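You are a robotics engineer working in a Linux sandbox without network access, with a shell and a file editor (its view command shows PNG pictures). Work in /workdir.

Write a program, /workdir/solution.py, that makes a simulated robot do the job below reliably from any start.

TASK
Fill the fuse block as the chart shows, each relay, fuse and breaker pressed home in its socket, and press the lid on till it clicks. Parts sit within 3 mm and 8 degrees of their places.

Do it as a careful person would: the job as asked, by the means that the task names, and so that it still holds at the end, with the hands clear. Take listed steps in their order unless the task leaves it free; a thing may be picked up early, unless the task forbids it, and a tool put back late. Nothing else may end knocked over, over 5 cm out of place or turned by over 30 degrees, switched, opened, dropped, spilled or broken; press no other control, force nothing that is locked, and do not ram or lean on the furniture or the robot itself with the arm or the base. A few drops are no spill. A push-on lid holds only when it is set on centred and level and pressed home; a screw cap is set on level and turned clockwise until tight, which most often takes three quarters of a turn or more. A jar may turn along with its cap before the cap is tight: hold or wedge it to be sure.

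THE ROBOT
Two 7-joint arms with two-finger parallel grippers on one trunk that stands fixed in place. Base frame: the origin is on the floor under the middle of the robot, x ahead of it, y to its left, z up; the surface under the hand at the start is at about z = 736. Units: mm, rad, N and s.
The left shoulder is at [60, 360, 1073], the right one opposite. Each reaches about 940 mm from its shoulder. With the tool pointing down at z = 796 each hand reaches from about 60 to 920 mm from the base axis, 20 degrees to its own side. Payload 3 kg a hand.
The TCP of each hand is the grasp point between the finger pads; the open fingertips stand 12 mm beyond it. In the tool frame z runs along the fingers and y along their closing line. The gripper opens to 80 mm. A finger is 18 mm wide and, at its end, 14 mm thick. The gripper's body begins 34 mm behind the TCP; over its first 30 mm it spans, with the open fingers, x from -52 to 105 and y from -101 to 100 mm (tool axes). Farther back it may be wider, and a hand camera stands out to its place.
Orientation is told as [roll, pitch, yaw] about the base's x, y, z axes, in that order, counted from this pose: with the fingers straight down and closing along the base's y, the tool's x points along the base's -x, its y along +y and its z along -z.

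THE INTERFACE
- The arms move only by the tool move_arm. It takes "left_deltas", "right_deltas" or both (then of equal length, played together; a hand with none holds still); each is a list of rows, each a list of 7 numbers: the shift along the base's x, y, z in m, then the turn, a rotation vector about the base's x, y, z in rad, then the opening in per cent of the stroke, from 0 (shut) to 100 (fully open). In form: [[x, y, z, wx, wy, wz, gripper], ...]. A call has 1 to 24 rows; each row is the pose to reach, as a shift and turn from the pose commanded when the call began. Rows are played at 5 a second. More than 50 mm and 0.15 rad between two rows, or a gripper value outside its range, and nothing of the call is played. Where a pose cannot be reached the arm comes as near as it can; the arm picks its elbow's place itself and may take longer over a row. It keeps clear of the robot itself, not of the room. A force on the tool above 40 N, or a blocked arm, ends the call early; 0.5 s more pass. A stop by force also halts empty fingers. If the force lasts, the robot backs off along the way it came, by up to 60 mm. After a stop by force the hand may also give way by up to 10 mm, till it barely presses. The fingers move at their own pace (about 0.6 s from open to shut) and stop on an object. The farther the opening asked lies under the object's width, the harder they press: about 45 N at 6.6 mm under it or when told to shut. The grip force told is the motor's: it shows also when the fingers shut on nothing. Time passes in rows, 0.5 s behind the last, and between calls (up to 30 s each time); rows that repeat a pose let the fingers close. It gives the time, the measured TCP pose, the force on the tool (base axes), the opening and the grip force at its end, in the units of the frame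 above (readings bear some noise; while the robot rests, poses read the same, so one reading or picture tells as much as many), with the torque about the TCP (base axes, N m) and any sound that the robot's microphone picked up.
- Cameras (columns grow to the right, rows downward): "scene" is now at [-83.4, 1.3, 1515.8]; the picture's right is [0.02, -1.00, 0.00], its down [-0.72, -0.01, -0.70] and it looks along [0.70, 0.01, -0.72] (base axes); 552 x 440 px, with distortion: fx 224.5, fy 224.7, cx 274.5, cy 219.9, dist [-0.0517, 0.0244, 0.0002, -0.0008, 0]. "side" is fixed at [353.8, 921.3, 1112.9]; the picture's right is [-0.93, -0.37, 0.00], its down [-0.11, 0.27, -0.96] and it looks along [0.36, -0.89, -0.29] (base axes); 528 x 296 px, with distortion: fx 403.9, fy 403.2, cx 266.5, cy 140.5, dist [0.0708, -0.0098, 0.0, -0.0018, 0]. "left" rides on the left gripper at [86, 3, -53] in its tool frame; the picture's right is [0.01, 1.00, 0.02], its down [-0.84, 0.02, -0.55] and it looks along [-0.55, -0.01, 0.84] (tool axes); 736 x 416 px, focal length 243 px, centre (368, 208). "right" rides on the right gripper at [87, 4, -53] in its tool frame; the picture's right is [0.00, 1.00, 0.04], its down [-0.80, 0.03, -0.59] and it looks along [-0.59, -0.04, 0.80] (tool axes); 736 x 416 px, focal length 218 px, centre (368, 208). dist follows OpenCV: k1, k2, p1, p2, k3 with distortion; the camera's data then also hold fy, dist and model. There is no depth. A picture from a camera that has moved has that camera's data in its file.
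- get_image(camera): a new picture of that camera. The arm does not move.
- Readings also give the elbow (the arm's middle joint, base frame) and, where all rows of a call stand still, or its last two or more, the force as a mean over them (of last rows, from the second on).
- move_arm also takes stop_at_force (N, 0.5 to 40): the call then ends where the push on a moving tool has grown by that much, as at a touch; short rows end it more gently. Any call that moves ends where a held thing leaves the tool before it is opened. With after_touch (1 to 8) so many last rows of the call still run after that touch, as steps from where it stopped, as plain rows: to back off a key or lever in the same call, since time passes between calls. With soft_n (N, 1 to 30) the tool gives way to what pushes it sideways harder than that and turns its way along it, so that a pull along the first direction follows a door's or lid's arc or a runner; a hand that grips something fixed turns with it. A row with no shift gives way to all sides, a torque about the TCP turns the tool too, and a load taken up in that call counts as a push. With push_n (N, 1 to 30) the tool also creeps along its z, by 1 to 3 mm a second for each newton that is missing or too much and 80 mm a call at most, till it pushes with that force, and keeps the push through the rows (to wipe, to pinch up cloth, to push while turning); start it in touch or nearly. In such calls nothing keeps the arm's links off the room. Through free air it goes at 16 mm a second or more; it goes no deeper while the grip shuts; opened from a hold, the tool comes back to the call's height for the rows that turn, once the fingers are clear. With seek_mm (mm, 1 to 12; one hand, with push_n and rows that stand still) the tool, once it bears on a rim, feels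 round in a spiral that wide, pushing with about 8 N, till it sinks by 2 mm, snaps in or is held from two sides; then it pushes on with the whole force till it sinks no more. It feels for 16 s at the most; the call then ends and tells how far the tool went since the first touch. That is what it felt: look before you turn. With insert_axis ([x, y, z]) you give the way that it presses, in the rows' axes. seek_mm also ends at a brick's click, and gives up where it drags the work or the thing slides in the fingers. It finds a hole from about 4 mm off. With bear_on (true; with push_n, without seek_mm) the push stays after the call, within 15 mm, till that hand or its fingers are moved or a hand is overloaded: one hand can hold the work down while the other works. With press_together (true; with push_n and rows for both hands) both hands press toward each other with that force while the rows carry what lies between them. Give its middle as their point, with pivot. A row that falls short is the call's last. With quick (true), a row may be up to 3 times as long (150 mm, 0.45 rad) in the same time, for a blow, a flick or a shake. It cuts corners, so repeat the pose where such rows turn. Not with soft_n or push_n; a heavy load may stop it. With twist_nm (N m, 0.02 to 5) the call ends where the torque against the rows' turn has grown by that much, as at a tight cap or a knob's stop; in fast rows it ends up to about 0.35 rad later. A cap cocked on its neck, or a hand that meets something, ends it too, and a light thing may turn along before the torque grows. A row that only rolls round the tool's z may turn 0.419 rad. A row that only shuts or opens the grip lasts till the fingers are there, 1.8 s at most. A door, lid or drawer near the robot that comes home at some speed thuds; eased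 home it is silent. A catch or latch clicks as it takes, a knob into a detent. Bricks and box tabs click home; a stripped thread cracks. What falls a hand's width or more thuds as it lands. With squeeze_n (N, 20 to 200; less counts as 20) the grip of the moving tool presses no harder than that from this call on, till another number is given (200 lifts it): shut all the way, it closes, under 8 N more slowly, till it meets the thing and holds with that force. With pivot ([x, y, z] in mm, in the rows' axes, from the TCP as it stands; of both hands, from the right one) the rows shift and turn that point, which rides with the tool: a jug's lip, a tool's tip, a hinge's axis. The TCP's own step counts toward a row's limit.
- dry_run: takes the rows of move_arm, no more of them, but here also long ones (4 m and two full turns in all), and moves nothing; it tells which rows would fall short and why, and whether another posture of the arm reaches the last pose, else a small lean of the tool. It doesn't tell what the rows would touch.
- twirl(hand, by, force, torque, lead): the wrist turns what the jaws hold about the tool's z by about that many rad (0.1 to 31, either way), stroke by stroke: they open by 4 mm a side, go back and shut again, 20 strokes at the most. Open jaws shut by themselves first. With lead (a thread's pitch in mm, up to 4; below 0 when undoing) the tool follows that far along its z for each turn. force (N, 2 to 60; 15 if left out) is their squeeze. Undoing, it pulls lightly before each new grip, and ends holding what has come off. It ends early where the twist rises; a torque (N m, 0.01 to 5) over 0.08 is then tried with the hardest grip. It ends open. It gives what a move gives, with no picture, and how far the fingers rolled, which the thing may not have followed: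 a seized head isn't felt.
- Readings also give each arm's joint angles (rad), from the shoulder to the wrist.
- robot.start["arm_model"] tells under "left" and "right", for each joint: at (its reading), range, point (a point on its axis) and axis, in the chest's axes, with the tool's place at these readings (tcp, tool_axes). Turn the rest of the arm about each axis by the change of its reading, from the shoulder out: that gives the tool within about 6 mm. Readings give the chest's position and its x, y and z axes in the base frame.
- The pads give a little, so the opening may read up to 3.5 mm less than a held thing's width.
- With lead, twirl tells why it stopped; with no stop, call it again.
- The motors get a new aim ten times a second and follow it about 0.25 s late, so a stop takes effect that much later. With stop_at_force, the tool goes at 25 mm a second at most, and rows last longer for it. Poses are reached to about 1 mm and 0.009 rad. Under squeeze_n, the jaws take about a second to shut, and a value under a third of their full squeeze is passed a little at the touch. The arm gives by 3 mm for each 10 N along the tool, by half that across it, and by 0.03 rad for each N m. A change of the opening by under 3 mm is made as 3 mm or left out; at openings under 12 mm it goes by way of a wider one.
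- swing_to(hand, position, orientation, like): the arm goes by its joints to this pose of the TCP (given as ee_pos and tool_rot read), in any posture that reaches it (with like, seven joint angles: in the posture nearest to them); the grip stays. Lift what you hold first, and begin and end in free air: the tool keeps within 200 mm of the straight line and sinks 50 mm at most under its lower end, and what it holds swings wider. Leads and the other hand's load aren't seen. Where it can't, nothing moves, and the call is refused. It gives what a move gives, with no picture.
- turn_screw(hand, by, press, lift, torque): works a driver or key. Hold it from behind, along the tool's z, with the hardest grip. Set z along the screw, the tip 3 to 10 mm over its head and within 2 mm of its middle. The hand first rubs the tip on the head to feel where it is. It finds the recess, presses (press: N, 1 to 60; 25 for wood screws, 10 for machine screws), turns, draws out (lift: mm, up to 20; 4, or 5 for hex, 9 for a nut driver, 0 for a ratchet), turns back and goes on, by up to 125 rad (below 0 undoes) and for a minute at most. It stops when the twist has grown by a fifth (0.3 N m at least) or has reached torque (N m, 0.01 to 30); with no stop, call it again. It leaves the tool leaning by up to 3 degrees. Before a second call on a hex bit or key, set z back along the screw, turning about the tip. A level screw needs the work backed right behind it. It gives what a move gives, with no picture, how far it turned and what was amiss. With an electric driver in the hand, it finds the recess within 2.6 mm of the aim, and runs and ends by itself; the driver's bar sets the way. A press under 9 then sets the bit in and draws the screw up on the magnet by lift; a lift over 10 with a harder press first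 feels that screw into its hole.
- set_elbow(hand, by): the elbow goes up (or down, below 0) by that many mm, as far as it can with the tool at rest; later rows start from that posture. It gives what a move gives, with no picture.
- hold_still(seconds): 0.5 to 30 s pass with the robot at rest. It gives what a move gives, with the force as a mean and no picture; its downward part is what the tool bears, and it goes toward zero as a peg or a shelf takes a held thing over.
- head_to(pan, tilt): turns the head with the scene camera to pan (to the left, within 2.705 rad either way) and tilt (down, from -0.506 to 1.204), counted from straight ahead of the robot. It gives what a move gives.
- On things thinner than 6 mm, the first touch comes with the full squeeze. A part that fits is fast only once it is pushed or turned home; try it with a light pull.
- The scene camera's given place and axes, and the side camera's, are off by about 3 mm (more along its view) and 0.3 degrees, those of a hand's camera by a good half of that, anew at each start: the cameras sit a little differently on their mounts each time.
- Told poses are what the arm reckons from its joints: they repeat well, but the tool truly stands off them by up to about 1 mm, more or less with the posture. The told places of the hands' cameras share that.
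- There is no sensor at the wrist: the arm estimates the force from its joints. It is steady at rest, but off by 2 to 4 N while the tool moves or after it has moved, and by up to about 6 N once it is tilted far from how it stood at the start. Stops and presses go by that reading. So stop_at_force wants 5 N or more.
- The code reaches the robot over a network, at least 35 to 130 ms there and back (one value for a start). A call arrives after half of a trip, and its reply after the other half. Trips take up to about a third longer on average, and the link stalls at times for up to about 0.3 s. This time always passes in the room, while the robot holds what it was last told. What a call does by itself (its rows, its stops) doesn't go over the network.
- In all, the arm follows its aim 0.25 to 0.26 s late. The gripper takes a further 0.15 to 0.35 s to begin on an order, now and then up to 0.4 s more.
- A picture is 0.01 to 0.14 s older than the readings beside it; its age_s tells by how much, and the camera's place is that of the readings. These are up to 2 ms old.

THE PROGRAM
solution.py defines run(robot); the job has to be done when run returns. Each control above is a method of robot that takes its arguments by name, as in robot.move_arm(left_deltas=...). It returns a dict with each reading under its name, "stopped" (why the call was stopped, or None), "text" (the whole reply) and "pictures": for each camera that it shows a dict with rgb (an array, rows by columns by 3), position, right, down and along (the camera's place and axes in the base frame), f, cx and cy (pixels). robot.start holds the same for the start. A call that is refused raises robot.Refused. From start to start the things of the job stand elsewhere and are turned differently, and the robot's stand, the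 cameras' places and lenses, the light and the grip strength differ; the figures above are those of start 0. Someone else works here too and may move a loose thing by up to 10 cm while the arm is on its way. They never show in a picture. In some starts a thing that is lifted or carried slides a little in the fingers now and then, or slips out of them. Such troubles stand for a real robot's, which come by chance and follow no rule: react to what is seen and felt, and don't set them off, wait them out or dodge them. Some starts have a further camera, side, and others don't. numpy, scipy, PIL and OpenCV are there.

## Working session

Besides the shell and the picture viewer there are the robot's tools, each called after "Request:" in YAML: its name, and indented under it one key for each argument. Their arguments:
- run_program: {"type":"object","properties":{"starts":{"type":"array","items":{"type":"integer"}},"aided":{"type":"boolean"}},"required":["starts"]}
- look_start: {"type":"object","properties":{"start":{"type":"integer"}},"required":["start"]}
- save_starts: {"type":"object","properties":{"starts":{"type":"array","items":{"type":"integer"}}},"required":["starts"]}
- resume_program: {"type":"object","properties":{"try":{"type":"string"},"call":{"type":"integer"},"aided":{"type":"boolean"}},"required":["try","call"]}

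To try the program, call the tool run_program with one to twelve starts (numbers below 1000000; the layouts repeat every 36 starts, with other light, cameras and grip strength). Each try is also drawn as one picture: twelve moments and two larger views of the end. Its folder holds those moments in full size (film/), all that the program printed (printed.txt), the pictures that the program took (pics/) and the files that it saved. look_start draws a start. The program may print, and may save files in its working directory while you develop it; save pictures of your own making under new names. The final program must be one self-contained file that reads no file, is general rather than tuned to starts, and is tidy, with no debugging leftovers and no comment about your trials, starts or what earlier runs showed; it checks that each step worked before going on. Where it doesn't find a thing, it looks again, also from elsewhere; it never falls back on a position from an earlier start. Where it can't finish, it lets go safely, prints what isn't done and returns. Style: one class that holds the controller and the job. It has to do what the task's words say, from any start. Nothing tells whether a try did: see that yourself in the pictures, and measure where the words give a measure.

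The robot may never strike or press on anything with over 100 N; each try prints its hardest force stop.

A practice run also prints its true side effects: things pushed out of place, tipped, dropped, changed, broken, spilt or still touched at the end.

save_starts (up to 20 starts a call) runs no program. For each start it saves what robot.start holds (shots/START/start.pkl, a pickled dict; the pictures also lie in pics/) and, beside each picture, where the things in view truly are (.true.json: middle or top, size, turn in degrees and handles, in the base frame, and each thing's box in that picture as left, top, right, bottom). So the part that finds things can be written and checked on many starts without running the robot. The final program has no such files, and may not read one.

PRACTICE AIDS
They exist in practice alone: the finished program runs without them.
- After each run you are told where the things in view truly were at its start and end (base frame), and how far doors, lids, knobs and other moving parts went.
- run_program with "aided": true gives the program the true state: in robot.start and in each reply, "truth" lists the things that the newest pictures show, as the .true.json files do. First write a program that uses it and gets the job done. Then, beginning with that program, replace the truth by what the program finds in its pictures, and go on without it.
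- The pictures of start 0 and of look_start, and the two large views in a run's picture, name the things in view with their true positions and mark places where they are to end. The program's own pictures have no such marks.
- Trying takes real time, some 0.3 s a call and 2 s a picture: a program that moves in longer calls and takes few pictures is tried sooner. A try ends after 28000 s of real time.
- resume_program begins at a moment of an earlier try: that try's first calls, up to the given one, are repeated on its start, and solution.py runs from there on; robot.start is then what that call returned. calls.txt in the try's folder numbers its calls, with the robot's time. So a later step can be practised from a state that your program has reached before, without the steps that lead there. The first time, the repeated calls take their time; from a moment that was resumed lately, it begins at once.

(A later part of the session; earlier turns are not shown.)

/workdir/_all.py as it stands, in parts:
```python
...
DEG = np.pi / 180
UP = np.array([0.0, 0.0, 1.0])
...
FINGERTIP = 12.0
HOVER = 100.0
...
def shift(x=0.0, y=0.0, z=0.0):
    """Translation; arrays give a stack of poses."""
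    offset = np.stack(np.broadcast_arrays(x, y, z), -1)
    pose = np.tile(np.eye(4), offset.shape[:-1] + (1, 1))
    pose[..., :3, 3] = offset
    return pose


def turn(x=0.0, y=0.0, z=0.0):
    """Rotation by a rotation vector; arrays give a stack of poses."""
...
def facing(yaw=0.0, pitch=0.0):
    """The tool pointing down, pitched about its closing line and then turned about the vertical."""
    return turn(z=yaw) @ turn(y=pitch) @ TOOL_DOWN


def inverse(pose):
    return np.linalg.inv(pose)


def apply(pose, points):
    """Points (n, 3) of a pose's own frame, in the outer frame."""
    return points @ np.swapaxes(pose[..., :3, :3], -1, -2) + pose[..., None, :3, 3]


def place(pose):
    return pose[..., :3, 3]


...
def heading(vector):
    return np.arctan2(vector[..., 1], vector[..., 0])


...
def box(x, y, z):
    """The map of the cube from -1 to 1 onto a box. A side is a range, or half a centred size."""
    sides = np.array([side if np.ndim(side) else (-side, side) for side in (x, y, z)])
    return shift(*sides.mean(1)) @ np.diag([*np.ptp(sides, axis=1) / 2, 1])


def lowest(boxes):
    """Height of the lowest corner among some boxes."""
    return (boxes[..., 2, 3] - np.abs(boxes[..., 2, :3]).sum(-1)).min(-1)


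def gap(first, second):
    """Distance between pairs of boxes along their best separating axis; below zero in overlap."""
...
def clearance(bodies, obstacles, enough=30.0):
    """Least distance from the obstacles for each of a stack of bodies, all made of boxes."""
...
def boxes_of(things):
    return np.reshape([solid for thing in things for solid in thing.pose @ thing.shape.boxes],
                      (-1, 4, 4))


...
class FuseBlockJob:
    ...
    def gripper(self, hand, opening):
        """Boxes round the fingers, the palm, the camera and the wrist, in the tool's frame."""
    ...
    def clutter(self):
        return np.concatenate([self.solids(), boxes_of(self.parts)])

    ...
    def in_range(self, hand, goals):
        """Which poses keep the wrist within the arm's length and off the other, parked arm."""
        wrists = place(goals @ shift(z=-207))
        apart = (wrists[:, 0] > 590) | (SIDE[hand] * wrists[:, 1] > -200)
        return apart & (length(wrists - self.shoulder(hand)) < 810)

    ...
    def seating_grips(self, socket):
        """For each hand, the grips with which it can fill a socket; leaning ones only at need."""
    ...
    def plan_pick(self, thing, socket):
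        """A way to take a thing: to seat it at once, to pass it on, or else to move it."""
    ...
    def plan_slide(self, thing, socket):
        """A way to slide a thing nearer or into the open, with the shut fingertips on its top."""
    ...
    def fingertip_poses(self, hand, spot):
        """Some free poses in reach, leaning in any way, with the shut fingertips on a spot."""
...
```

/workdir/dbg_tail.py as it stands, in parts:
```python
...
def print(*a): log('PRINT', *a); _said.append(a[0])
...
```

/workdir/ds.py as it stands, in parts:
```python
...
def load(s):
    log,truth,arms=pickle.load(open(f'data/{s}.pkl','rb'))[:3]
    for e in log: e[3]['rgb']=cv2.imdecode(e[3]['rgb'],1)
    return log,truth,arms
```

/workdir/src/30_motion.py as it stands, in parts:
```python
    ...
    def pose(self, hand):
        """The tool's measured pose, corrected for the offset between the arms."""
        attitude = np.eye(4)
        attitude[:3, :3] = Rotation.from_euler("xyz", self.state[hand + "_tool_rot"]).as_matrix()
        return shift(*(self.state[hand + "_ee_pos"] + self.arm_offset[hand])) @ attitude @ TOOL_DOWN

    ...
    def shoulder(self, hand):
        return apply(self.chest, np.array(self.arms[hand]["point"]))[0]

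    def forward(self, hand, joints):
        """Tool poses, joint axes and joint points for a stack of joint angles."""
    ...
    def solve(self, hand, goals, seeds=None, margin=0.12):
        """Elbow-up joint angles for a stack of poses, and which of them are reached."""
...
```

View /workdir/runs/047_start2348/film.png

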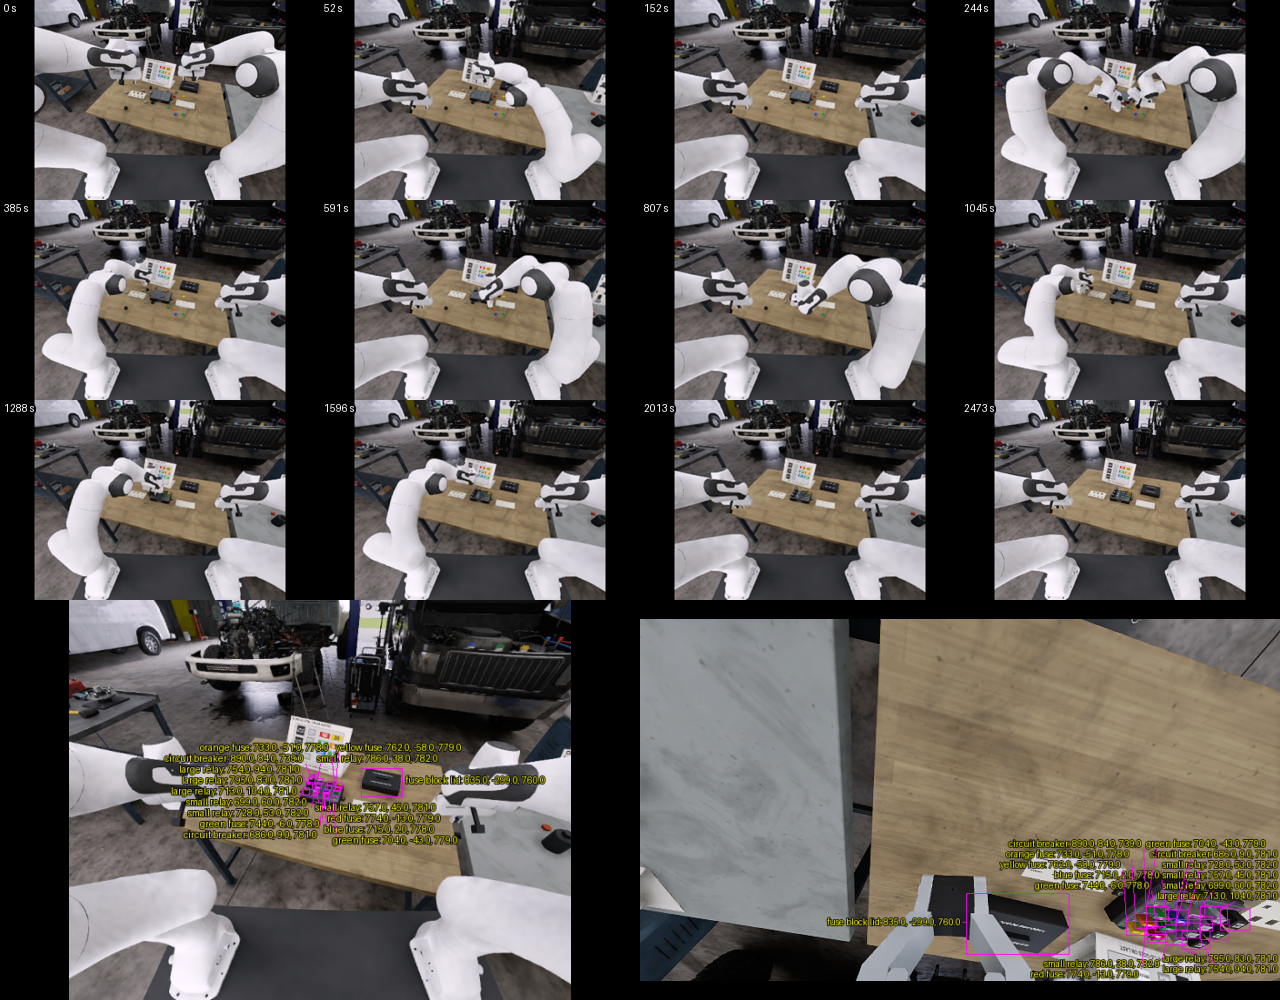

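```bash
cd /workdir && cat src/20_vision.py && python - <<'EOF'
import json
d=json.load(open('/workdir/shots/2348/pics/000_scene.true.json')); print(d.keys())
for t in d['things']:
    print({k:v for k,v in t.items() if k!='box'})
EOF
```

```text
# ---------------------------------------------------------------------- finding the block's print

def beyond(x, y, half):
    """How far points lie outside a rectangle round the origin; below zero inside it."""
    return np.maximum(np.abs(x) - half[0], np.abs(y) - half[1])


def socket_print(style, x, y, line):
    to_frame = np.abs(beyond(np.abs(x) - style.slot[0], np.abs(y) - style.slot[1], style.frame))
    to_line = np.minimum(np.abs(beyond(x, y, style.outline)), to_frame + 0.8 * line)
    return np.float32(np.exp(-0.5 * (to_line / line) ** 2))


def lattice(half_x, half_y, pitch):
    """Coordinates of a raster round the origin, with x along its rows."""
    rows, columns = int(half_x / pitch), int(half_y / pitch)
    return np.mgrid[-rows:rows + 1, -columns:columns + 1] * pitch


def flatten(view, image, plane, x, y):
    """What an image shows at a raster of points on a plane."""
    return sample(image, project(view, apply(plane, np.stack([x, y, 0 * x], -1))))


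def match_pattern(flat, pattern, plane, pitch, yaws, scales):
    """The best correlation of a turned and scaled pattern with a raster on a plane."""
    size = np.array(pattern.shape)
    matches = []
    for yaw, scale in product(yaws, scales):
        rotation = turn(z=yaw)[:2, :2]
        half = (np.abs(rotation) @ size * scale / 2).astype(int)
        offsets = np.moveaxis(lattice(*half, 1), 0, -1) @ rotation / scale
        template = sample(np.float32(pattern - pattern.mean()), (offsets + size // 2)[..., ::-1])
        scores = cv2.matchTemplate(flat, template, cv2.TM_CCOEFF_NORMED)
        peak = np.unravel_index(scores.argmax(), scores.shape) + half - np.array(flat.shape) // 2
        matches.append(Record(score=scores.max(), scale=scale,
                              pose=plane @ shift(*peak * pitch) @ turn(z=yaw)))
    return best_of(matches)


def find_print(view):
    """The rough pose and scale of the block's top in one view."""
    pitch = 1.5
    plane = shift(670, 0, ROUGH_TABLE_HEIGHT + BLOCK_HEIGHT)
    flat = flatten(view, view.grey, plane, *lattice(250, 520, pitch))
    lines = np.minimum(cv2.morphologyEx(np.log(flat + 20), cv2.MORPH_TOPHAT, np.ones((5, 5))), 0.4)
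    x, y = lattice(66, 97, pitch)
    pattern = sum(socket_print(STYLES[style], x - a, y - b, 1.4) for style, a, b in SOCKETS)
    return match_pattern(lines, pattern, plane, pitch,
                         np.arange(-30, 31, 3) * DEG, np.arange(0.82, 1.19, 0.03))


def sight_sockets(view, block, scale):
    """The sockets that a view shows near where they are expected: nominal places and pixels."""
    pitch, slack = 1 / 3, 21
    places, pixels = [], []
    for style, x, y in SOCKETS:
        half = np.ceil(STYLES[style].outline) + 2.1
        plane = block @ stretch(scale) @ shift(x, y)
        flat = flatten(view, view.grey, plane, *lattice(*half + slack * pitch, pitch))
        template = socket_print(STYLES[style], *lattice(*half, pitch), 0.6)
        scores = cv2.matchTemplate(flat, template, cv2.TM_CCOEFF_NORMED)
        if scores.max() > 0.55:
            peak = ndimage.center_of_mass(np.maximum(scores - 0.85 * scores.max(), 0))
            places.append((x, y, 0))
            pixels.append(project(view, place(plane @ shift(*np.subtract(peak, slack) * pitch))))
    return np.reshape(places, (-1, 3)), np.reshape(pixels, (-1, 2))


# ---------------------------------------------------------------------- fitting shapes to views

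CLEAR_MATCH = 0.47
# The moves that a fit may try, one to a row: a shift and a turn in the base's axes.
FREE = np.diag([1.5, 1.5, 1.5, 0.1, 0.1, 0.1])
LEVEL = FREE[[0, 1, 5]]
# Upright, on the broad side, on the narrow side and on the head.
ATTITUDES = turn(x=[0, 0, np.pi / 2, np.pi], y=[0, np.pi / 2, 0, 0])
TILTS = (-0.37, 0, 0.37)
QUARTER_TURNS = turn(*Rotation.create_group("O").as_rotvec().T)


def best_of(matches):
    return max(matches, key=lambda match: match.score)


def doubtful(thing):
    """Whether a thing is known only from a poor match."""
    return thing.score is not None and thing.score < CLEAR_MATCH


def develop(view, neutral):
    """Add maps of colour, paint and edge direction to a view, given the colour of a mid grey."""
    red, green, blue = cv2.split(cv2.GaussianBlur(np.float32(view.rgb / neutral), (0, 0), 0.7))
    light, brightest = (red + green + blue) / 3, np.maximum(np.maximum(red, green), blue)
    opposed = np.dstack([0.6 * light, red - (green + blue) / 2, 0.87 * (green - blue)])
    tint = opposed[..., 1:] / (brightest[..., None] + 0.15)
    unprinted = cv2.morphologyEx(light, cv2.MORPH_OPEN, np.ones((7, 7)))
    view.colour = np.dstack([tint, 0.2 * np.log(unprinted + 0.15)])
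    vivid = length(tint)
    plain = np.clip(2 - 2.4 * vivid / np.clip(np.percentile(vivid, 75), 0.2, 0.55), 0, 1)
    dark = np.clip(4 - 5.5 * brightest, 0, 1)
    unlike_wood = np.maximum(-tint[..., 0], 0)
    view.paints = [dark, plain * (1 - dark), np.clip(5 * (vivid + unlike_wood) - 1.5, 0, 1)]
    across, down = (cv2.Scharr(opposed, -1, *order) / 32 for order in ((1, 0), (0, 1)))
    strongest = cv2.dilate((across ** 2 + down ** 2).sum(2), np.ones((3, 3)))
    doubled_angle = np.dstack([(across ** 2 - down ** 2).sum(2), 2 * (across * down).sum(2)])
    edges = doubled_angle / (strongest[..., None] + 0.02 ** 2)
    view.edges = [cv2.GaussianBlur(edges, (0, 0), blur) * blur for blur in (3.0, 1.4)] + [edges]


def blurred(view, width):
    """A view whose edges reach farther, for a rough fit."""
    blurs = width * np.array([2, 1.4, 1])
    edges = [cv2.GaussianBlur(view.edges[2], (0, 0), blur) * float(blur) for blur in blurs]
    return Record(**{**vars(view), "edges": edges})


def against_block(view):
    """A view in which black and grey only count where they differ from the block's mid grey."""
    lighter = 20 * view.colour[..., 2] - 0.55
    plain = view.paints[BLACK] + view.paints[GREY]
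    paints = [np.clip(plain * (0.4 + sign * lighter), 0, 1) for sign in (-1, 1)]
    paints = [cv2.blur(paint, (5, 5)) for paint in paints + [view.paints[COLOURED]]]
    return Record(**{**vars(view), "paints": paints})


def discord(part, views):
    """How much the views differ on a part's upper face. Where there is none, they differ much."""
    body = max(boxes_of([part])[0] @ QUARTER_TURNS, key=lambda solid: unit(solid[:3, 2])[2])
    across = np.linspace(-0.7, 0.7, 9)
    face = apply(body, np.stack(grid(across, across, [1]), -1))[None]
    looks = np.log([sample(view.grey, project(view, face))[0] + 30 for view in views])
    return (looks - looks.mean(1, keepdims=True)).std(0).mean()


def agreement(shape, poses, views, sharpness=2):
    """How well a shape at each of a stack of poses explains the views, from about 0 to 1."""
    count = len(shape.steps)
    body = shape.on_body[:count]
    total = 0
    for view in views:
        to_camera = np.float32(inverse(view.camera) @ poses)
        eyes = -place(to_camera)[:, None] @ to_camera[:, :3, :3]
        local = apply(to_camera, np.float32(shape.points))
        rays = local[..., :2] / np.maximum(local[..., 2:], 1)
        pixels = np.float32(view.centre) + np.float32(view.focal) * rays
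        shown = np.ones(rays.shape[:2], bool)
        shown[:, ~shape.on_body] = ~hidden(eyes, shape.points[~shape.on_body], shape.boxes[:1])

        steps = np.float32(shape.steps) @ np.swapaxes(to_camera[:, :3, :3], 1, 2)
        u, v = np.moveaxis(steps[..., :2] - rays[:, :count] * steps[..., 2:], -1, 0)
        size = np.hypot(u, v) + 1e-6
        cosine, sine = np.moveaxis(sample(view.edges[sharpness], pixels[:, :count]), -1, 0)
        edge = (cosine * (v * v - u * u) - 2 * sine * u * v) / size ** 2
        one, two = (eyes[:, 0] @ normal.T > (normal * shape.points[:count]).sum(1)
                    for normal in shape.faces)
        outline, crease = one ^ two, one & two & body
        weight = size * shown[:, :count] * (outline * np.where(body, 1, 0.5) + 0.2 * crease)
        total += (edge * weight).sum(1) / (weight.sum(1) + 1e-6)

        if shape.paint is not None:
            paint = sample(view.paints[shape.paint], pixels[:, count:])[:, :8]
            metal, pins = sample(view.paints[GREY], pixels[:, count:])[:, 8:], shown[:, count + 8:]
            total += 0.4 * (paint.mean(1) - 1) + 0.15 * (metal * pins).sum(1) / (pins.sum(1) + 1)
    return total / len(views)


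def polish(shape, poses, views, freedom, rounds):
    """Improve each of a few poses by ever smaller trial moves."""
    chance = np.random.default_rng(0)
    for size, sharpness in rounds:
        moves = size * chance.normal(size=(8 * len(freedom), len(freedom))) @ freedom
        moves[0] = 0
        trials = turn(*moves[:, 3:].T * 20 / length(shape.half)) @ poses[:, None]
        trials[..., :3, 3] = place(poses)[:, None] + moves[:, :3]
        scores = agreement(shape, trials.reshape(-1, 4, 4), views, sharpness)
        scores = scores.reshape(len(poses), -1)
        poses = trials[np.arange(len(poses)), scores.argmax(1)]
    order = np.argsort(-scores.max(1))
    return poses[order], scores.max()


def fit(shape, guesses, views, freedom):
    """The best match of a shape near any of a stack of poses."""
    guesses = guesses.reshape(-1, 4, 4)
    batches = np.array_split(guesses, len(guesses) // 1000 + 1)
    scores = np.concatenate([agreement(shape, batch, views, 0) for batch in batches])
    poses = guesses[np.argsort(-scores)[:200]]
    bodies = poses @ shape.boxes[0]
    alike = length(bodies[:, None] - bodies).max(-1) < 6
    poses = poses[~np.tril(alike, -1).any(1)][:20]
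    poses, _ = polish(shape, poses, views, freedom, [(1.5, 1), (1, 1), (0.6, 1), (0.3, 2)])
    lengthwise = shift(*np.outer(poses[0, :2, 2], (4, -4))) @ poses[0]
    poses, score = polish(shape, np.concatenate([poses[:4], lengthwise]), views, freedom,
                          [(0.5 * 0.72 ** n, 2) for n in range(7)])
    return Record(shape=shape, pose=poses[0], score=score)


def fit_propped(shape, spot, views):
    """The best match of a large shape that lies tilted or raised over a spot on the table."""
    steps, tilts = np.arange(-40, 41, 20), np.arange(-2, 3) * 0.33
    x, y, rise, roll, pitch, yaw = grid(steps, steps, (0, 30, 60), tilts, tilts,
                                        np.arange(0, 180, 15) * DEG)
    attitudes = turn(roll, pitch) @ turn(z=yaw)
    guesses = shift(*spot) @ shift(x, y, rise - lowest(attitudes[:, None] @ shape.boxes))
    match = Record(pose=guesses @ attitudes)
    for blur in (4, 2, 1):
        match = fit(shape, match.pose, [blurred(view, blur) for view in views], 1.5 * blur * FREE)
    return fit(shape, match.pose, views, FREE)


def find_chart(views, ground):
    """The pose and scale of the chart's face, which leans back from the table behind the block."""
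    pitch = 4
    x, y = lattice(135, 190, pitch)
    pattern = -sum(beyond(x - CHART_ZOOM * a, y - CHART_ZOOM * b, STYLES[style].cell) < 0
                   for style, a, b in SOCKETS)
    guesses = []
    for view, yaw in product(views, np.arange(-32, 33, 4) * DEG):
        plane = ground @ shift(320, 0, CHART_HEIGHT / 2) @ turn(z=yaw) @ turn(y=-60 * DEG)
        flat = flatten(view, np.float32(view.rgb.min(2)), plane, *lattice(350, 700, pitch))
        guess = match_pattern(flat, pattern, plane, pitch, [0], np.geomspace(0.6, 1.8, 45))
        eye, ray = place(view.camera), place(guess.pose) - place(view.camera)
        to_table = (eye[2] - ground[2, 3]) / (guess.scale * CHART_HEIGHT / 2 - ray[2])
        guess.pose[:3, 3], guess.scale = eye + to_table * ray, to_table * guess.scale
        guesses.append(guess)
    guess = best_of(guesses)
    x, y, yaw = grid(np.arange(-24, 25, 8), np.arange(-16, 17, 8), np.arange(-6, 7, 3) * DEG)
    matches = []
    for scale in guess.scale * np.linspace(0.95, 1.05, 7):
        poses = turn(z=yaw) @ guess.pose
        poses[:, :3, 3] = place(shift(x, y, (scale - guess.scale) * CHART_HEIGHT / 2) @ guess.pose)
        matches.append(fit(make_chart(scale), poses, views, 2 * LEVEL))
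    return best_of(matches)


def resting_poses(shape, spot, reach, pitch, attitudes):
    """Poses in which a shape may rest on a level surface near a spot on it."""
    steps = np.arange(-reach, reach + 1, pitch)
    x, y, yaw = grid(steps, steps, np.arange(0, 2 * np.pi, 1.3 * pitch / length(shape.half)))
    around = (shift(*spot) @ shift(x, y) @ turn(z=yaw))[np.hypot(x, y) < 1.15 * reach]
    return around[:, None] @ shift(z=-lowest(attitudes[:, None] @ shape.boxes)) @ attitudes


def clarity(view, points, solids):
    """How much of a view a level patch at each point fills: nothing where it is out of sight."""
    pixels = project(view, points)
    toward = place(view.camera) - points
    share = toward[..., 2] * (250 / length(toward)) ** 3 / 250
    seen = (pixels > 8).all(-1) & (pixels < view.limit).all(-1) & (share > 0.15)
    seen[seen] = ~hidden(place(view.camera)[None], points[seen], solids)
    return share * seen


def top_points(solid, pitch):
    """A raster of points on the top of a box, away from its edges."""
    half = length(solid[:3, :2].T)
    x, y = lattice(*half - 5, pitch)
    return apply(solid, np.stack([x / half[0], y / half[1], np.ones(x.shape)], -1))


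def oddness(views, points, solids):
    """For a raster of points, the share of the views in which each differs from most others.

    On a vivid surface a change of hue counts most, since shadows change the rest.
    """
    odd, total = np.zeros(points.shape[:2]), 0.05
    for view in views:
        weight = clarity(view, points, solids)
        if np.count_nonzero(weight) > 150:
            colours = sample(view.colour, project(view, points))
            usual = np.median(colours[weight > 0], 0)
            vivid = length(usual[:2])
            change = (colours - usual * (0.95, 0.95, 1)) @ turn(z=heading(usual))[:3, :3]
            odd += weight * (length(change * (1, 1 + 3 * vivid, 1)) > 0.05 + 0.22 * vivid)
            total += weight
    return odd / total


def tint_at(views, points):
    """The typical tint at some points: a vector whose direction is the hue."""
    return np.median([sample(view.colour, project(view, points[None]))[0, :, :2]
                      for view in views], (0, 1))
dict_keys(['time_s', 'things'])
{'name': 'large relay', 'centre': [650.0, 102.0, 747.0], 'size': [27.0, 27.0, 35.0], 'yaw': -132.0, 'tilt': 90, 'foot_top_z': [733.0, 760.0]}
{'name': 'large relay', 'centre': [886.0, 144.0, 747.0], 'size': [27.0, 27.0, 35.0], 'yaw': -78.0, 'tilt': 90, 'foot_top_z': [733.0, 760.0]}
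{'name': 'large relay', 'centre': [566.0, 355.0, 747.0], 'size': [27.0, 27.0, 35.0], 'yaw': -174.0, 'tilt': 90, 'foot_top_z': [733.0, 760.0]}
{'name': 'small relay', 'centre': [664.0, 176.0, 741.0], 'size': [22.0, 15.0, 34.0], 'yaw': -116.0, 'tilt': 90, 'foot_top_z': [733.0, 748.0]}
{'name': 'small relay', 'centre': [802.0, 414.0, 741.0], 'size': [22.0, 15.0, 34.0], 'yaw': -23.0, 'tilt': 90, 'foot_top_z': [733.0, 748.0]}
{'name': 'small relay', 'centre': [806.0, 141.0, 741.0], 'size': [22.0, 15.0, 34.0], 'yaw': 35.0, 'tilt': 90, 'foot_top_z': [733.0, 748.0]}
{'name': 'small relay', 'centre': [834.0, 224.0, 741.0], 'size': [22.0, 15.0, 34.0], 'yaw': 89.0, 'tilt': 90, 'foot_top_z': [733.0, 748.0]}
{'name': 'red fuse', 'centre': [747.0, -113.0, 737.0], 'size': [28.0, 9.0, 33.0], 'yaw': 46.0, 'tilt': 87, 'foot_top_z': [732.0, 742.0]}
{'name': 'green fuse', 'centre': [594.0, -48.0, 737.0], 'size': [28.0, 9.0, 33.0], 'yaw': 99.0, 'tilt': 87, 'foot_top_z': [732.0, 742.0]}
{'name': 'blue fuse', 'centre': [516.0, -117.0, 737.0], 'size': [28.0, 9.0, 33.0], 'yaw': 153.0, 'tilt': 87, 'foot_top_z': [732.0, 742.0]}
{'name': 'circuit breaker', 'centre': [818.0, -143.0, 739.0], 'size': [29.0, 11.0, 38.0], 'yaw': 169.0, 'tilt': 91, 'foot_top_z': [733.0, 744.0]}
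{'name': 'yellow fuse', 'centre': [763.0, -214.0, 737.0], 'size': [28.0, 9.0, 33.0], 'yaw': -88.0, 'tilt': 87, 'foot_top_z': [732.0, 742.0]}
{'name': 'orange fuse', 'centre': [579.0, -98.0, 737.0], 'size': [28.0, 9.0, 33.0], 'yaw': -6.0, 'tilt': 87, 'foot_top_z': [732.0, 742.0]}
{'name': 'green fuse', 'centre': [520.0, -185.0, 737.0], 'size': [28.0, 9.0, 33.0], 'yaw': -118.0, 'tilt': 87, 'foot_top_z': [732.0, 742.0]}
{'name': 'circuit breaker', 'centre': [890.0, 84.0, 739.0], 'size': [29.0, 11.0, 38.0], 'yaw': 162.0, 'tilt': 91, 'foot_top_z': [733.0, 744.0]}
{'name': 'fuse block lid', 'centre': [911.0, -298.0, 760.0], 'size': [200.0, 142.0, 54.0], 'yaw': -109.0, 'tilt': 0, 'foot_top_z': [733.0, 787.0]}
```

```bash
cd /workdir && cat > t53.py <<'EOF'
from fin import *
j=pickle.load(open('/tmp/j2348.pkl','rb'))
th=[p for p in j.parts if p.shape.name=='breaker' and p.pose[1,3]>50][0]
j.parts=[]; j.lids=[]
so=[s for s in j.sockets if s.shape is th.shape][1]
for s in j.sockets: s.filled=s is not so
so.grips=j.seating_grips(so); j.aim=so
print('pick',j.plan_pick(th,so))
t=time.time(); w=j.plan_slide(th,so); print('slide',w and (w.goal,place(w.slide)),time.time()-t)
hand='left'
own=boxes_of([th]); top=1/np.abs(inverse(own[0])[:3,2]).max(); spot=place(th.pose)+top*UP
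lean,aside,roll=j.chance.uniform((0.01,-1,-np.pi),(1.2,1,np.pi),(20000,3)).T
bearing=heading(spot-j.shoulder(hand))+aside+(np.pi-1)*aside**5
tools=turn(z=bearing)@turn(y=-lean)@facing(roll)
low=np.clip(tools[:,2,:2]/0.15,-1,1)*(7,11)
tools=shift(*spot)@tools@shift(*low.T,-FINGERTIP)
rg=j.in_range(hand,tools); print('in range',rg.sum())
body=j.gripper(hand,0)
room=clearance(tools[:,None]@body,j.clutter(),8); print('free',(room>1).sum(),'both',(rg&(room>1)).sum())
room2=clearance(shift(z=HOVER)@tools[:,None]@body,j.clutter(),8)
ok=rg&(room>1)&(room2>1)&(lowest(tools[:,None]@body)>j.ground[2,3]); print('hover free',ok.sum())
T=tools[ok]; q,r=j.solve(hand,T); print('reached',r.sum())
wr=shift(*j.forward(hand,q)[2][:,5].T); wc=clearance(wr[:,None]@box(45,45,72),j.clutter()); print('wrist',(r&(wc>0)).sum())
q2,r2=j.solve(hand,shift(z=HOVER)@T,q); g=r&(wc>0)&r2; print('all',g.sum())
print(np.c_[lean[ok]/DEG,(bearing[ok]-heading(spot-j.shoulder(hand)))/DEG,roll[ok]/DEG,room[ok],wc,q[:,3]][g][:30])
S=j.fingertip_poses(hand,spot); print(len(S), j.solve(hand,S)[1].sum(), np.arccos(-S[:,2,2]).max()/DEG)
print(np.array(j.arms[hand]['range']))
EOF
time python t53.py
```

```text
pick None
slide None 8.848554611206055
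in range 8218
free 2142 both 362
hover free 208
reached 0
wrist 0
all 0
[]
97 5 53.93489633334105
[[-2.86  2.86]
 [-1.73  1.73]
 [-2.86  2.86]
 [ 0.1   3.04]
 [-2.86  2.86]
 [-0.58  3.12]
 [-3.65  2.08]]
real	0m12.490s
user	0m11.014s
sys	0m1.173s
```

```bash
cd /workdir && cat >> t53.py <<'EOF'
print('----')
T=tools[rg]; q,r=j.solve(hand,T); print('reachable',r.sum(),'min lean',lean[rg][r].min()/DEG)
q0,r0=j.solve(hand,T,margin=0.0); print('reachable m0',r0.sum(),'min lean',lean[rg][r0].min()/DEG)
print('free & reachable',(r&(room[rg]>1)).sum(),(r0&(room[rg]>1)).sum(), 'room>-2',(r&(room[rg]>-2)).sum())
C=j.clutter()
idx=np.nonzero(r)[0]; idx=idx[np.argsort(-room[rg][idx])[:25]]
for i in idx:
    B=T[i]@body; G=gap(np.repeat(B,len(C),0),np.tile(C,(len(B),1,1))).reshape(len(B),len(C)); a,b=np.unravel_index(G.argmin(),G.shape)
    B=shift(z=HOVER)@B; G2=gap(np.repeat(B,len(C),0),np.tile(C,(len(B),1,1))).reshape(len(B),len(C)); a2,b2=np.unravel_index(G2.argmin(),G2.shape)
    print(f'lean {lean[rg][i]/DEG:.0f} aside {(bearing[rg][i]-heading(spot-j.shoulder(hand)))/DEG:.0f} roll {roll[rg][i]/DEG:.0f} gap {G.min():.1f} body{a} obst{b} | hover {G2.min():.1f} body{a2} obst{b2}',q[i])
print(j.fixtures[5], apply(j.fixtures[5],np.array([[-1,1,1],[-1,-1,1],[1,1,1],[1,-1,1]])))
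EOF
time python t53.py | sed -n '/----/,$p'; grep -n "breaker" runs/028_start44/printed.txt | head -40; ls runs/028_start44 | head; ls runs/047_start2348/pics | tail -30 | head -12
```

```text
----
reachable 4422 min lean 31.504430045088228
reachable m0 5218 min lean 29.73634703715206
free & reachable 16 38 room>-2 62
lean 68 aside -45 roll -67 gap 6.6 body6 obst0 | hover 20.5 body4 obst0 [-0.05  1.61  0.76  0.67  0.72  0.58 -3.08]
lean 64 aside -43 roll -66 gap 5.8 body5 obst1 | hover 24.3 body4 obst8 [ 0.1   1.5   0.34  0.67  1.16  0.63 -3.07]
lean 40 aside -27 roll -99 gap 5.8 body6 obst8 | hover 63.3 body4 obst8 [ 0.16  1.49  0.34  0.67  0.22  0.43 -2.59]
lean 43 aside -34 roll -88 gap 5.6 body6 obst8 | hover 55.3 body4 obst0 [ 0.21  1.47  0.2   0.67  0.62  0.49 -2.76]
lean 65 aside -44 roll -71 gap 5.1 body5 obst6 | hover 23.8 body4 obst0 [ 0.02  1.55  0.58  0.67  0.86  0.59 -3.1 ]
lean 41 aside -34 roll -83 gap 4.9 body6 obst8 | hover 49.5 body4 obst0 [ 0.11  1.5   0.44  0.67  0.21  0.48 -2.49]
lean 44 aside -36 roll -88 gap 4.5 body5 obst6 | hover 58.0 body4 obst8 [ 0.05  1.54  0.6   0.67  0.08  0.48 -2.62]
lean 40 aside -26 roll -103 gap 4.0 body6 obst0 | hover 65.8 body4 obst8 [ 0.22  1.48  0.19  0.67  0.44  0.42 -2.73]
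lean 60 aside -39 roll -72 gap 3.0 body5 obst6 | hover 26.8 body4 obst0 [ 0.16  1.45  0.23  0.73  1.23  0.55 -3.11]
lean 38 aside -25 roll -93 gap 3.0 body5 obst0 | hover 54.6 body4 obst8 [ 0.26  1.47  0.11  0.67  0.48  0.45 -2.5 ]
lean 41 aside -28 roll -90 gap 2.0 body6 obst8 | hover 52.2 body4 obst0 [ 0.25  1.46  0.12  0.69  0.61  0.44 -2.64]
lean 52 aside -40 roll -89 gap 1.9 body6 obst0 | hover 53.8 body4 obst0 [ 0.13  1.49  0.36  0.67  0.76  0.53 -3.09]
lean 61 aside -42 roll -80 gap 1.4 body6 obst0 | hover 31.8 body4 obst0 [ 0.17  1.46  0.19  0.7   1.26  0.63 -3.27]
lean 68 aside -41 roll -93 gap 1.4 body6 obst0 | hover 43.9 body4 obst0 [-0.06  1.61  0.8   0.7   0.71  0.5  -3.53]
lean 55 aside -39 roll -101 gap 1.2 body6 obst0 | hover 64.2 body4 obst8 [ 0.05  1.54  0.56  0.67  0.57  0.47 -3.29]
lean 58 aside -41 roll -111 gap 1.2 body6 obst0 | hover 59.1 body6 obst8 [-0.02  1.57  0.73  0.7   0.45  0.46 -3.53]
lean 39 aside -33 roll -154 gap 1.0 body6 obst0 | hover 73.9 body6 obst8 [ 0.03  1.53  0.63  0.7  -0.18  0.48 -3.53]
lean 43 aside -24 roll -97 gap 1.0 body6 obst8 | hover 54.9 body4 obst8 [ 0.24  1.44  0.17  0.75  0.58  0.33 -2.7 ]
lean 37 aside -20 roll -95 gap 0.6 body5 obst0 | hover 53.1 body4 obst8 [ 0.27  1.47  0.09  0.68  0.4   0.42 -2.39]
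lean 57 aside -36 roll -78 gap 0.5 body5 obst6 | hover 27.0 body4 obst0 [ 0.17  1.43  0.27  0.77  1.13  0.45 -3.12]
lean 46 aside -35 roll -146 gap 0.5 body6 obst0 | hover 70.0 body6 obst8 [-0.06  1.57  0.81  0.77 -0.22  0.4  -3.53]
lean 56 aside -34 roll -80 gap 0.4 body6 obst8 | hover 25.5 body4 obst0 [ 0.16  1.42  0.31  0.79  1.08  0.4  -3.14]
lean 43 aside -22 roll -105 gap 0.4 body6 obst0 | hover 61.8 body4 obst8 [ 0.24  1.44  0.18  0.75  0.55  0.31 -2.81]
lean 40 aside -22 roll -92 gap 0.2 body5 obst0 | hover 49.7 body4 obst0 [ 0.26  1.45  0.12  0.72  0.49  0.38 -2.48]
lean 64 aside -41 roll -65 gap 0.1 body5 obst1 | hover 19.9 body4 obst8 [ 0.15  1.47  0.23  0.7   1.31  0.61 -3.07]
[[  64.87   77.48  -47.59 1067.65]
 [ -28.03  179.29   20.57   54.61]
 [ 122.4     0.     29.93  828.32]
 [   0.      0.      0.      1.  ]] [[1032.67  282.5   735.86]
 [ 877.7   -76.07  735.86]
 [1162.4   226.44  980.65]
 [1007.43 -132.14  980.65]]
calls.pkl
calls.txt
film
film.png
log.txt
o0074_i.jpg
o0085_i.jpg
o0103_i.jpg
o0133_i.jpg
o0145_i.jpg
961_left.json
961_left.png
964_left.json
964_left.png
966_left.json
966_left.png
968_left.json
968_left.png
972_left.json
972_left.png
975_left.json
975_left.png
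real	0m15.195s
user	0m13.810s
sys	0m1.179s
```

```bash
cd /workdir && grep -n "breaker" runs/028_start44/log.txt | cut -c1-220 | head -40; grep -n "def gripper" -A12 runs/028_start44/solution.py
```

```text
25:          <breaker [891.3  89.4 738.8] ax[0.3, 0.95, -0.02] hue 39/0.06 score=0.61>
29:          <breaker [ 819.  -137.   738.8] ax[0.18, 0.98, -0.02] hue -173/0.00 score=0.54>
31:          <breaker [714.3  96.  793.2] ax[0.91, -0.34, 0.25] hue -54/0.00 score=0.37>
32:          <breaker [ 866.8 -310.2  787.6] ax[0.0, 0.0, 1.0] hue 25/0.04 score=0.30>
65:   272 #129 attempt <breaker [ 819.  -137.   738.8] ax[0.18, 0.98, -0.02] hue -173/0.00 score=0.54>
66:   272 #129  inspect [ 819.  -137.   738.8] 155 50 -> [<breaker [ 819.2 -136.5  738.8] ax[0.18, 0.98, -0.02] hue -154/0.02 score=0.64>]  (1.0s)
68:   275 #133  advance <breaker [ 819.2 -136.5  738.8] ax[0.18, 0.98, -0.02] hue -154/0.02 score=0.64> <breaker [686.3   9.  787.2] ax[0.0, 0.0, 1.0] hue -172/0.01>
69:   275 #133   pick <breaker [ 819.2 -136.5  738.8] ax[0.18, 0.98, -0.02] hue -154/0.02 score=0.64> <right [ 817.4 -146.1  748.5] z[0.03, 0.15, -0.99] purpose=pass width=27.30 play=13>
71:   275 #133   pick RAISED the right hand did not get hold of the breaker
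76:   275 #133  advance RAISED the right hand did not get hold of the breaker
77:PRINT Setback: the right hand did not get hold of the breaker.
79:   287 #140 attempt <breaker [891.3  89.4 738.8] ax[0.3, 0.95, -0.02] hue 39/0.06 score=0.61>
80:   287 #140  inspect [891.3  89.4 738.8] 155 50 -> [<breaker [891.4  89.1 738.8] ax[0.31, 0.95, -0.02] hue -128/0.01 score=0.69>, <large relay [884.4 148.8 747.1] ax[-0.23, 0.97, 0.0] hue 15/0.06 score=0.56>]  (1.8s)
82:   296 #145  advance <breaker [891.4  89.1 738.8] ax[0.31, 0.95, -0.02] hue -128/0.01 score=0.69> <breaker [686.3   9.  787.2] ax[0.0, 0.0, 1.0] hue -172/0.01>
87:   296 #145  advance RAISED the breaker cannot be reached
88:PRINT Setback: the breaker cannot be reached.
91:   303 #146  inspect [884.4 148.8 747.1] 155 50 -> [<large relay [884.4 148.9 747.1] ax[-0.21, 0.98, 0.0] hue 12/0.07 score=0.74>, <small relay [825.4 153.4 740.8] ax[0.59, -0.81, 0.0] hue 22/0.01 score=0.69>, <breake
330:  1203 #638 attempt <breaker [ 819.2 -136.5  738.8] ax[0.18, 0.98, -0.02] score=None>
335:  1210 #646  inspect [ 819.2 -136.5  738.8] 260 170 -> [<breaker [ 910.7 -145.7  738.8] ax[0.13, 0.99, -0.02] hue 32/0.05 score=0.58>, <fuse [ 973.  -207.8  756.5] ax[0.0, 0.0, 1.0] hue 33/0.56 score=0.45>]  (7.3s)
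338:  1213 #650 attempt <breaker [ 910.7 -145.7  738.8] ax[0.13, 0.99, -0.02] hue 32/0.05 score=0.58>
339:  1213 #650  inspect [ 910.7 -145.7  738.8] 155 50 -> [<breaker [ 910.3 -145.5  738.8] ax[0.14, 0.99, -0.02] hue 40/0.01 score=0.74>]  (0.9s)
341:  1224 #654  advance <breaker [ 910.3 -145.5  738.8] ax[0.14, 0.99, -0.02] hue 40/0.01 score=0.74> <breaker [686.3   9.  787.2] ax[0.0, 0.0, 1.0] hue -172/0.01>
342:  1224 #654   slide <breaker [ 910.3 -145.5  738.8] ax[0.14, 0.99, -0.02] hue 40/0.01 score=0.74> <right [ 908.9 -135.7  758.2] z[0.77, -0.21, -0.6] slide[-128.8  -76.8    0. ] purpose=slide>
345:  1253 #662 attempt <breaker [ 782.  -221.7  738.8] ax[0.14, 0.99, -0.02] score=None>
346:  1253 #662  inspect [ 782.  -221.7  738.8] 155 50 -> [<breaker [ 781.2 -222.2  738.8] ax[0.1, 0.99, -0.02] hue -164/0.02 score=0.73>, <large relay [ 842.1 -239.2  747.1] ax[-1.0, 0.06, 0.0] hue 28/0.16 score=0.31>] 
348:  1257 #666  advance <breaker [ 781.2 -222.2  738.8] ax[0.1, 0.99, -0.02] hue -164/0.02 score=0.73> <breaker [686.3   9.  787.2] ax[0.0, 0.0, 1.0] hue -172/0.01>
349:  1257 #666   pick <breaker [ 781.2 -222.2  738.8] ax[0.1, 0.99, -0.02] hue -164/0.02 score=0.73> <right [ 780.2 -231.9  748.5] z[0.02, 0.16, -0.99] purpose=pass width=27.30 play=13>
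353:  1291 #682   press_home left <breaker [686.3   9.  787.2] ax[0.0, 0.0, 1.0] hue -172/0.01>
354:  1297 #685    enter left <breaker [686.3   9.  787.2] ax[0.0, 0.0, 1.0] hue -172/0.01> [686.3   9.3 798. ]
355:         in hand <breaker [-0.3 -0.  10.9] ax[0.0, 0.0, -1.0] width=9.30> 
385:  1387 #737 attempt <breaker [891.2  89.3 738.8] ax[0.3, 0.95, -0.02] hue 7/0.01 score=0.60>
386:  1387 #737  inspect [891.2  89.3 738.8] 170 50 -> [<breaker [891.6  89.3 738.8] ax[0.3, 0.95, -0.02] hue 29/0.02 score=0.69>]  (1.3s)
388:  1397 #742  advance <breaker [891.6  89.3 738.8] ax[0.3, 0.95, -0.02] hue 29/0.02 score=0.69> <breaker [674.9 -36.1 787.2] ax[0.0, 0.0, 1.0] hue -171/0.01>
393:  1397 #742  advance RAISED the breaker cannot be reached
394:PRINT Setback: the breaker cannot be reached.
396:  1408 #743 attempt <breaker [714.3  96.  793.2] ax[0.91, -0.34, 0.25] hue -54/0.00 score=0.37>
406:  1430 #756 attempt <breaker [ 866.8 -310.2  787.6] ax[0.0, 0.0, 1.0] hue 25/0.04 score=0.30>
409:  1438 #760 attempt <breaker [891.6  89.3 738.8] ax[0.3, 0.95, -0.02] score=None>
410:  1438 #760  inspect [891.6  89.3 738.8] 185 50 -> [<breaker [891.2  89.3 738.8] ax[0.3, 0.95, -0.02] hue -127/0.01 score=0.73>]  (1.0s)
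412:  1452 #765  advance <breaker [891.2  89.3 738.8] ax[0.3, 0.95, -0.02] hue -127/0.01 score=0.73> <breaker [674.9 -36.1 787.2] ax[0.0, 0.0, 1.0] hue -171/0.01>
740:    def gripper(self, hand, opening):
741-        """Boxes round the fingers, the palm, the camera and the wrist, in the tool's frame."""
742-        x, y, z = place(self.mount[hand])
743-        fingers = [box(9, side * (opening / 2 + np.array(across)), along) for side in (-1, 1)
744-                   for across, along in (((0, 14.5), FINGERTIP), ((0, 25), (-36, -12)))]
745-        return np.array(fingers + [
746-            box(22, 104, (-50, -34)), box(33, 104, (-100, -50)), box((-54, 0), 17, (-90, -48)),
747-            box((0, x + 27), (y - 27, y + 27), (-105, z + 3)), box(50, 50, (-280, -100))])
748-
749-    def body(self, hand):
750-        """Boxes round a hand and what it holds, in the tool's frame."""
751-        held = boxes_of(filter(None, [self.held[hand]]))
752-        return np.concatenate([self.gripper(hand, self.opening(hand)), held])
```

View /workdir/runs/047_start2348/pics/966_left.png

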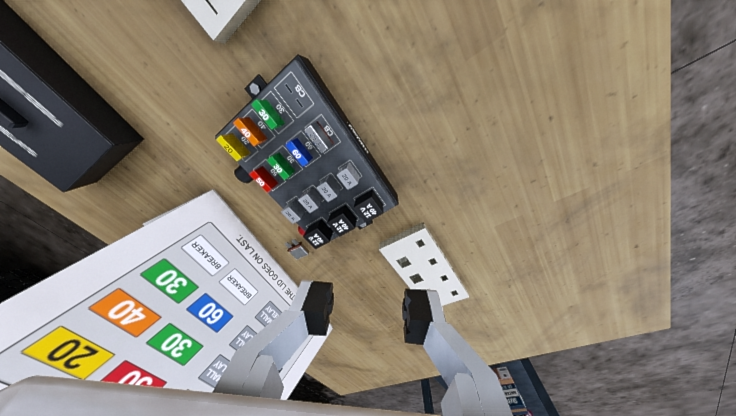

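```bash
cd /workdir && sed -n '409,470p' runs/028_start44/log.txt | cut -c1-260 | head -50
```

```text
  1438 #760 attempt <breaker [891.6  89.3 738.8] ax[0.3, 0.95, -0.02] score=None>
  1438 #760  inspect [891.6  89.3 738.8] 185 50 -> [<breaker [891.2  89.3 738.8] ax[0.3, 0.95, -0.02] hue -127/0.01 score=0.73>]  (1.0s)
         
  1452 #765  advance <breaker [891.2  89.3 738.8] ax[0.3, 0.95, -0.02] hue -127/0.01 score=0.73> <breaker [674.9 -36.1 787.2] ax[0.0, 0.0, 1.0] hue -171/0.01>
  1452 #765   slide <breaker [891.2  89.3 738.8] ax[0.3, 0.95, -0.02] hue -127/0.01 score=0.73> <left [886.9  85.5 760.3] z[0.39, -0.55, -0.74] slide[-30.  105.8   0. ] purpose=slide>
      #768 push left 6 -> False [888.4  86.3 762.1]
  1438 #760 attempt -> True  (2.2s)
  1474 #772 attempt <breaker [861.2 194.8 738.8] ax[0.3, 0.95, -0.02] score=None>
  1474 #772  inspect [861.2 194.8 738.8] 155 50 -> [<breaker [862.2 194.9 738.8] ax[0.31, 0.95, -0.02] hue -25/0.01 score=0.70>]  (1.3s)
         
  1478 #776  advance <breaker [862.2 194.9 738.8] ax[0.31, 0.95, -0.02] hue -25/0.01 score=0.70> <breaker [674.9 -36.1 787.2] ax[0.0, 0.0, 1.0] hue -171/0.01>
  1478 #776   slide <breaker [862.2 194.9 738.8] ax[0.31, 0.95, -0.02] hue -25/0.01 score=0.70> <left [868.2 191.8 756.8] z[0.16, -0.03, -0.99] slide[-25.   -0.4   0. ] purpose=slide>
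      #779 push left 6 -> False [869.2 192.9 757.8]
  1474 #772 attempt -> True  (2.6s)
  1494 #782 attempt <breaker [838.3 194.4 738.8] ax[0.31, 0.95, -0.02] score=None>
  1494 #782  inspect [838.3 194.4 738.8] 170 50 -> [<breaker [837.6 194.8 738.8] ax[0.29, 0.96, -0.02] hue -143/0.01 score=0.67>]  (1.2s)
         
  1497 #786  advance <breaker [837.6 194.8 738.8] ax[0.29, 0.96, -0.02] hue -143/0.01 score=0.67> <breaker [674.9 -36.1 787.2] ax[0.0, 0.0, 1.0] hue -171/0.01>
  1497 #786   pick <breaker [837.6 194.8 738.8] ax[0.29, 0.96, -0.02] hue -143/0.01 score=0.67> <left [837.1 193.3 748.5] z[0.05, 0.15, -0.99] purpose=move width=27.30 play=13>
  1504 #789    take left <> [837.6 194.8 738.8] 27.30 -> True 27.7 (0.0s)
  1508 #792   lay_down left <breaker [674.9 -36.1 787.2] ax[0.0, 0.0, 1.0] hue -171/0.01>
  1494 #782 attempt -> True  (1.5s)
  1522 #799 attempt <breaker [510.   49.6 740.4] ax[1.0, 0.0, 0.0] score=None>
  1522 #799  inspect [510.   49.6 740.4] 155 50 -> [<breaker [509.5  49.4 738.8] ax[1.0, -0.03, -0.02] hue -135/0.01 score=0.64>]  (1.2s)
         
  1526 #803  advance <breaker [509.5  49.4 738.8] ax[1.0, -0.03, -0.02] hue -135/0.01 score=0.64> <breaker [674.9 -36.1 787.2] ax[0.0, 0.0, 1.0] hue -171/0.01>
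  1526 #803   pick <breaker [509.5  49.4 738.8] ax[1.0, -0.03, -0.02] hue -135/0.01 score=0.64> <left [499.7  49.6 748.5] z[0.16, -0.0, -0.99] purpose=pass width=27.30 play=13>
  1536 #806    take left <> [509.5  49.4 738.8] 27.30 -> True 28.3 (0.0s)
  1540 #809   hand_over left [4]
  1556 #815    take right <> [540.1 -13.3 849.6] 9.30 -> True 9.1 (0.0s)
  1564 #819   press_home right <breaker [674.9 -36.1 787.2] ax[0.0, 0.0, 1.0] hue -171/0.01>
  1569 #822    enter right <breaker [674.9 -36.1 787.2] ax[0.0, 0.0, 1.0] hue -171/0.01> [675.  -35.6 797.2]
         in hand <breaker [ 0.4  0.  10. ] ax[0.0, 0.0, -1.0] width=9.30> 
      #826 push right 6.0 -> False [674.6 -36.5 798.7]
      #827 push right 18.0 -> True [674.9 -36.4 797.7]
  1569 #822    enter -> True  (0.0s)
  1578 #827    bear_down right -> True [675.3 -35.5 797.9] (0.0s)
  1522 #799 attempt -> True  (1.5s)
  1580 #829 attempt 0
  1584 #833   find_lid [<n=831>, <n=833>] -> <lid [ 894.6 -329.   754.3] ax[0.0, 0.0, 1.0] score=0.53>  (0.3s)
  1580 #829  inspect_lid -> True  (0.7s)
         <lid [ 894.6 -329.   754.3] ax[0.0, 0.0, 1.0] score=0.53> 
  1584 #833  advance <lid [ 894.6 -329.   754.3] ax[0.0, 0.0, 1.0] score=0.53> <lid [736.6  24.3 786.6] ax[0.0, 0.0, 1.0]>
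  1584 #833   slide <lid [ 894.6 -329.   754.3] ax[0.0, 0.0, 1.0] score=0.53> <right [ 855.9 -326.7  786.9] z[0.02, 0.0, -1.0] slide[ -73.1 -131.     0. ] purpose=slide>
      #836 push right 6 -> False [ 855.4 -327.5  786.4]
  1580 #829 attempt -> True  (2.2s)
  1608 #841 attempt 1
  1611 #845   find_lid [<n=843>, <n=845>] -> <lid [ 824.4 -453.7  754.3] ax[0.0, 0.0, 1.0] score=0.61>  (0.3s)
  1608 #841  inspect_lid -> True  (0.7s)
         <lid [ 824.4 -453.7  754.3] ax[0.0, 0.0, 1.0] score=0.61> 
```

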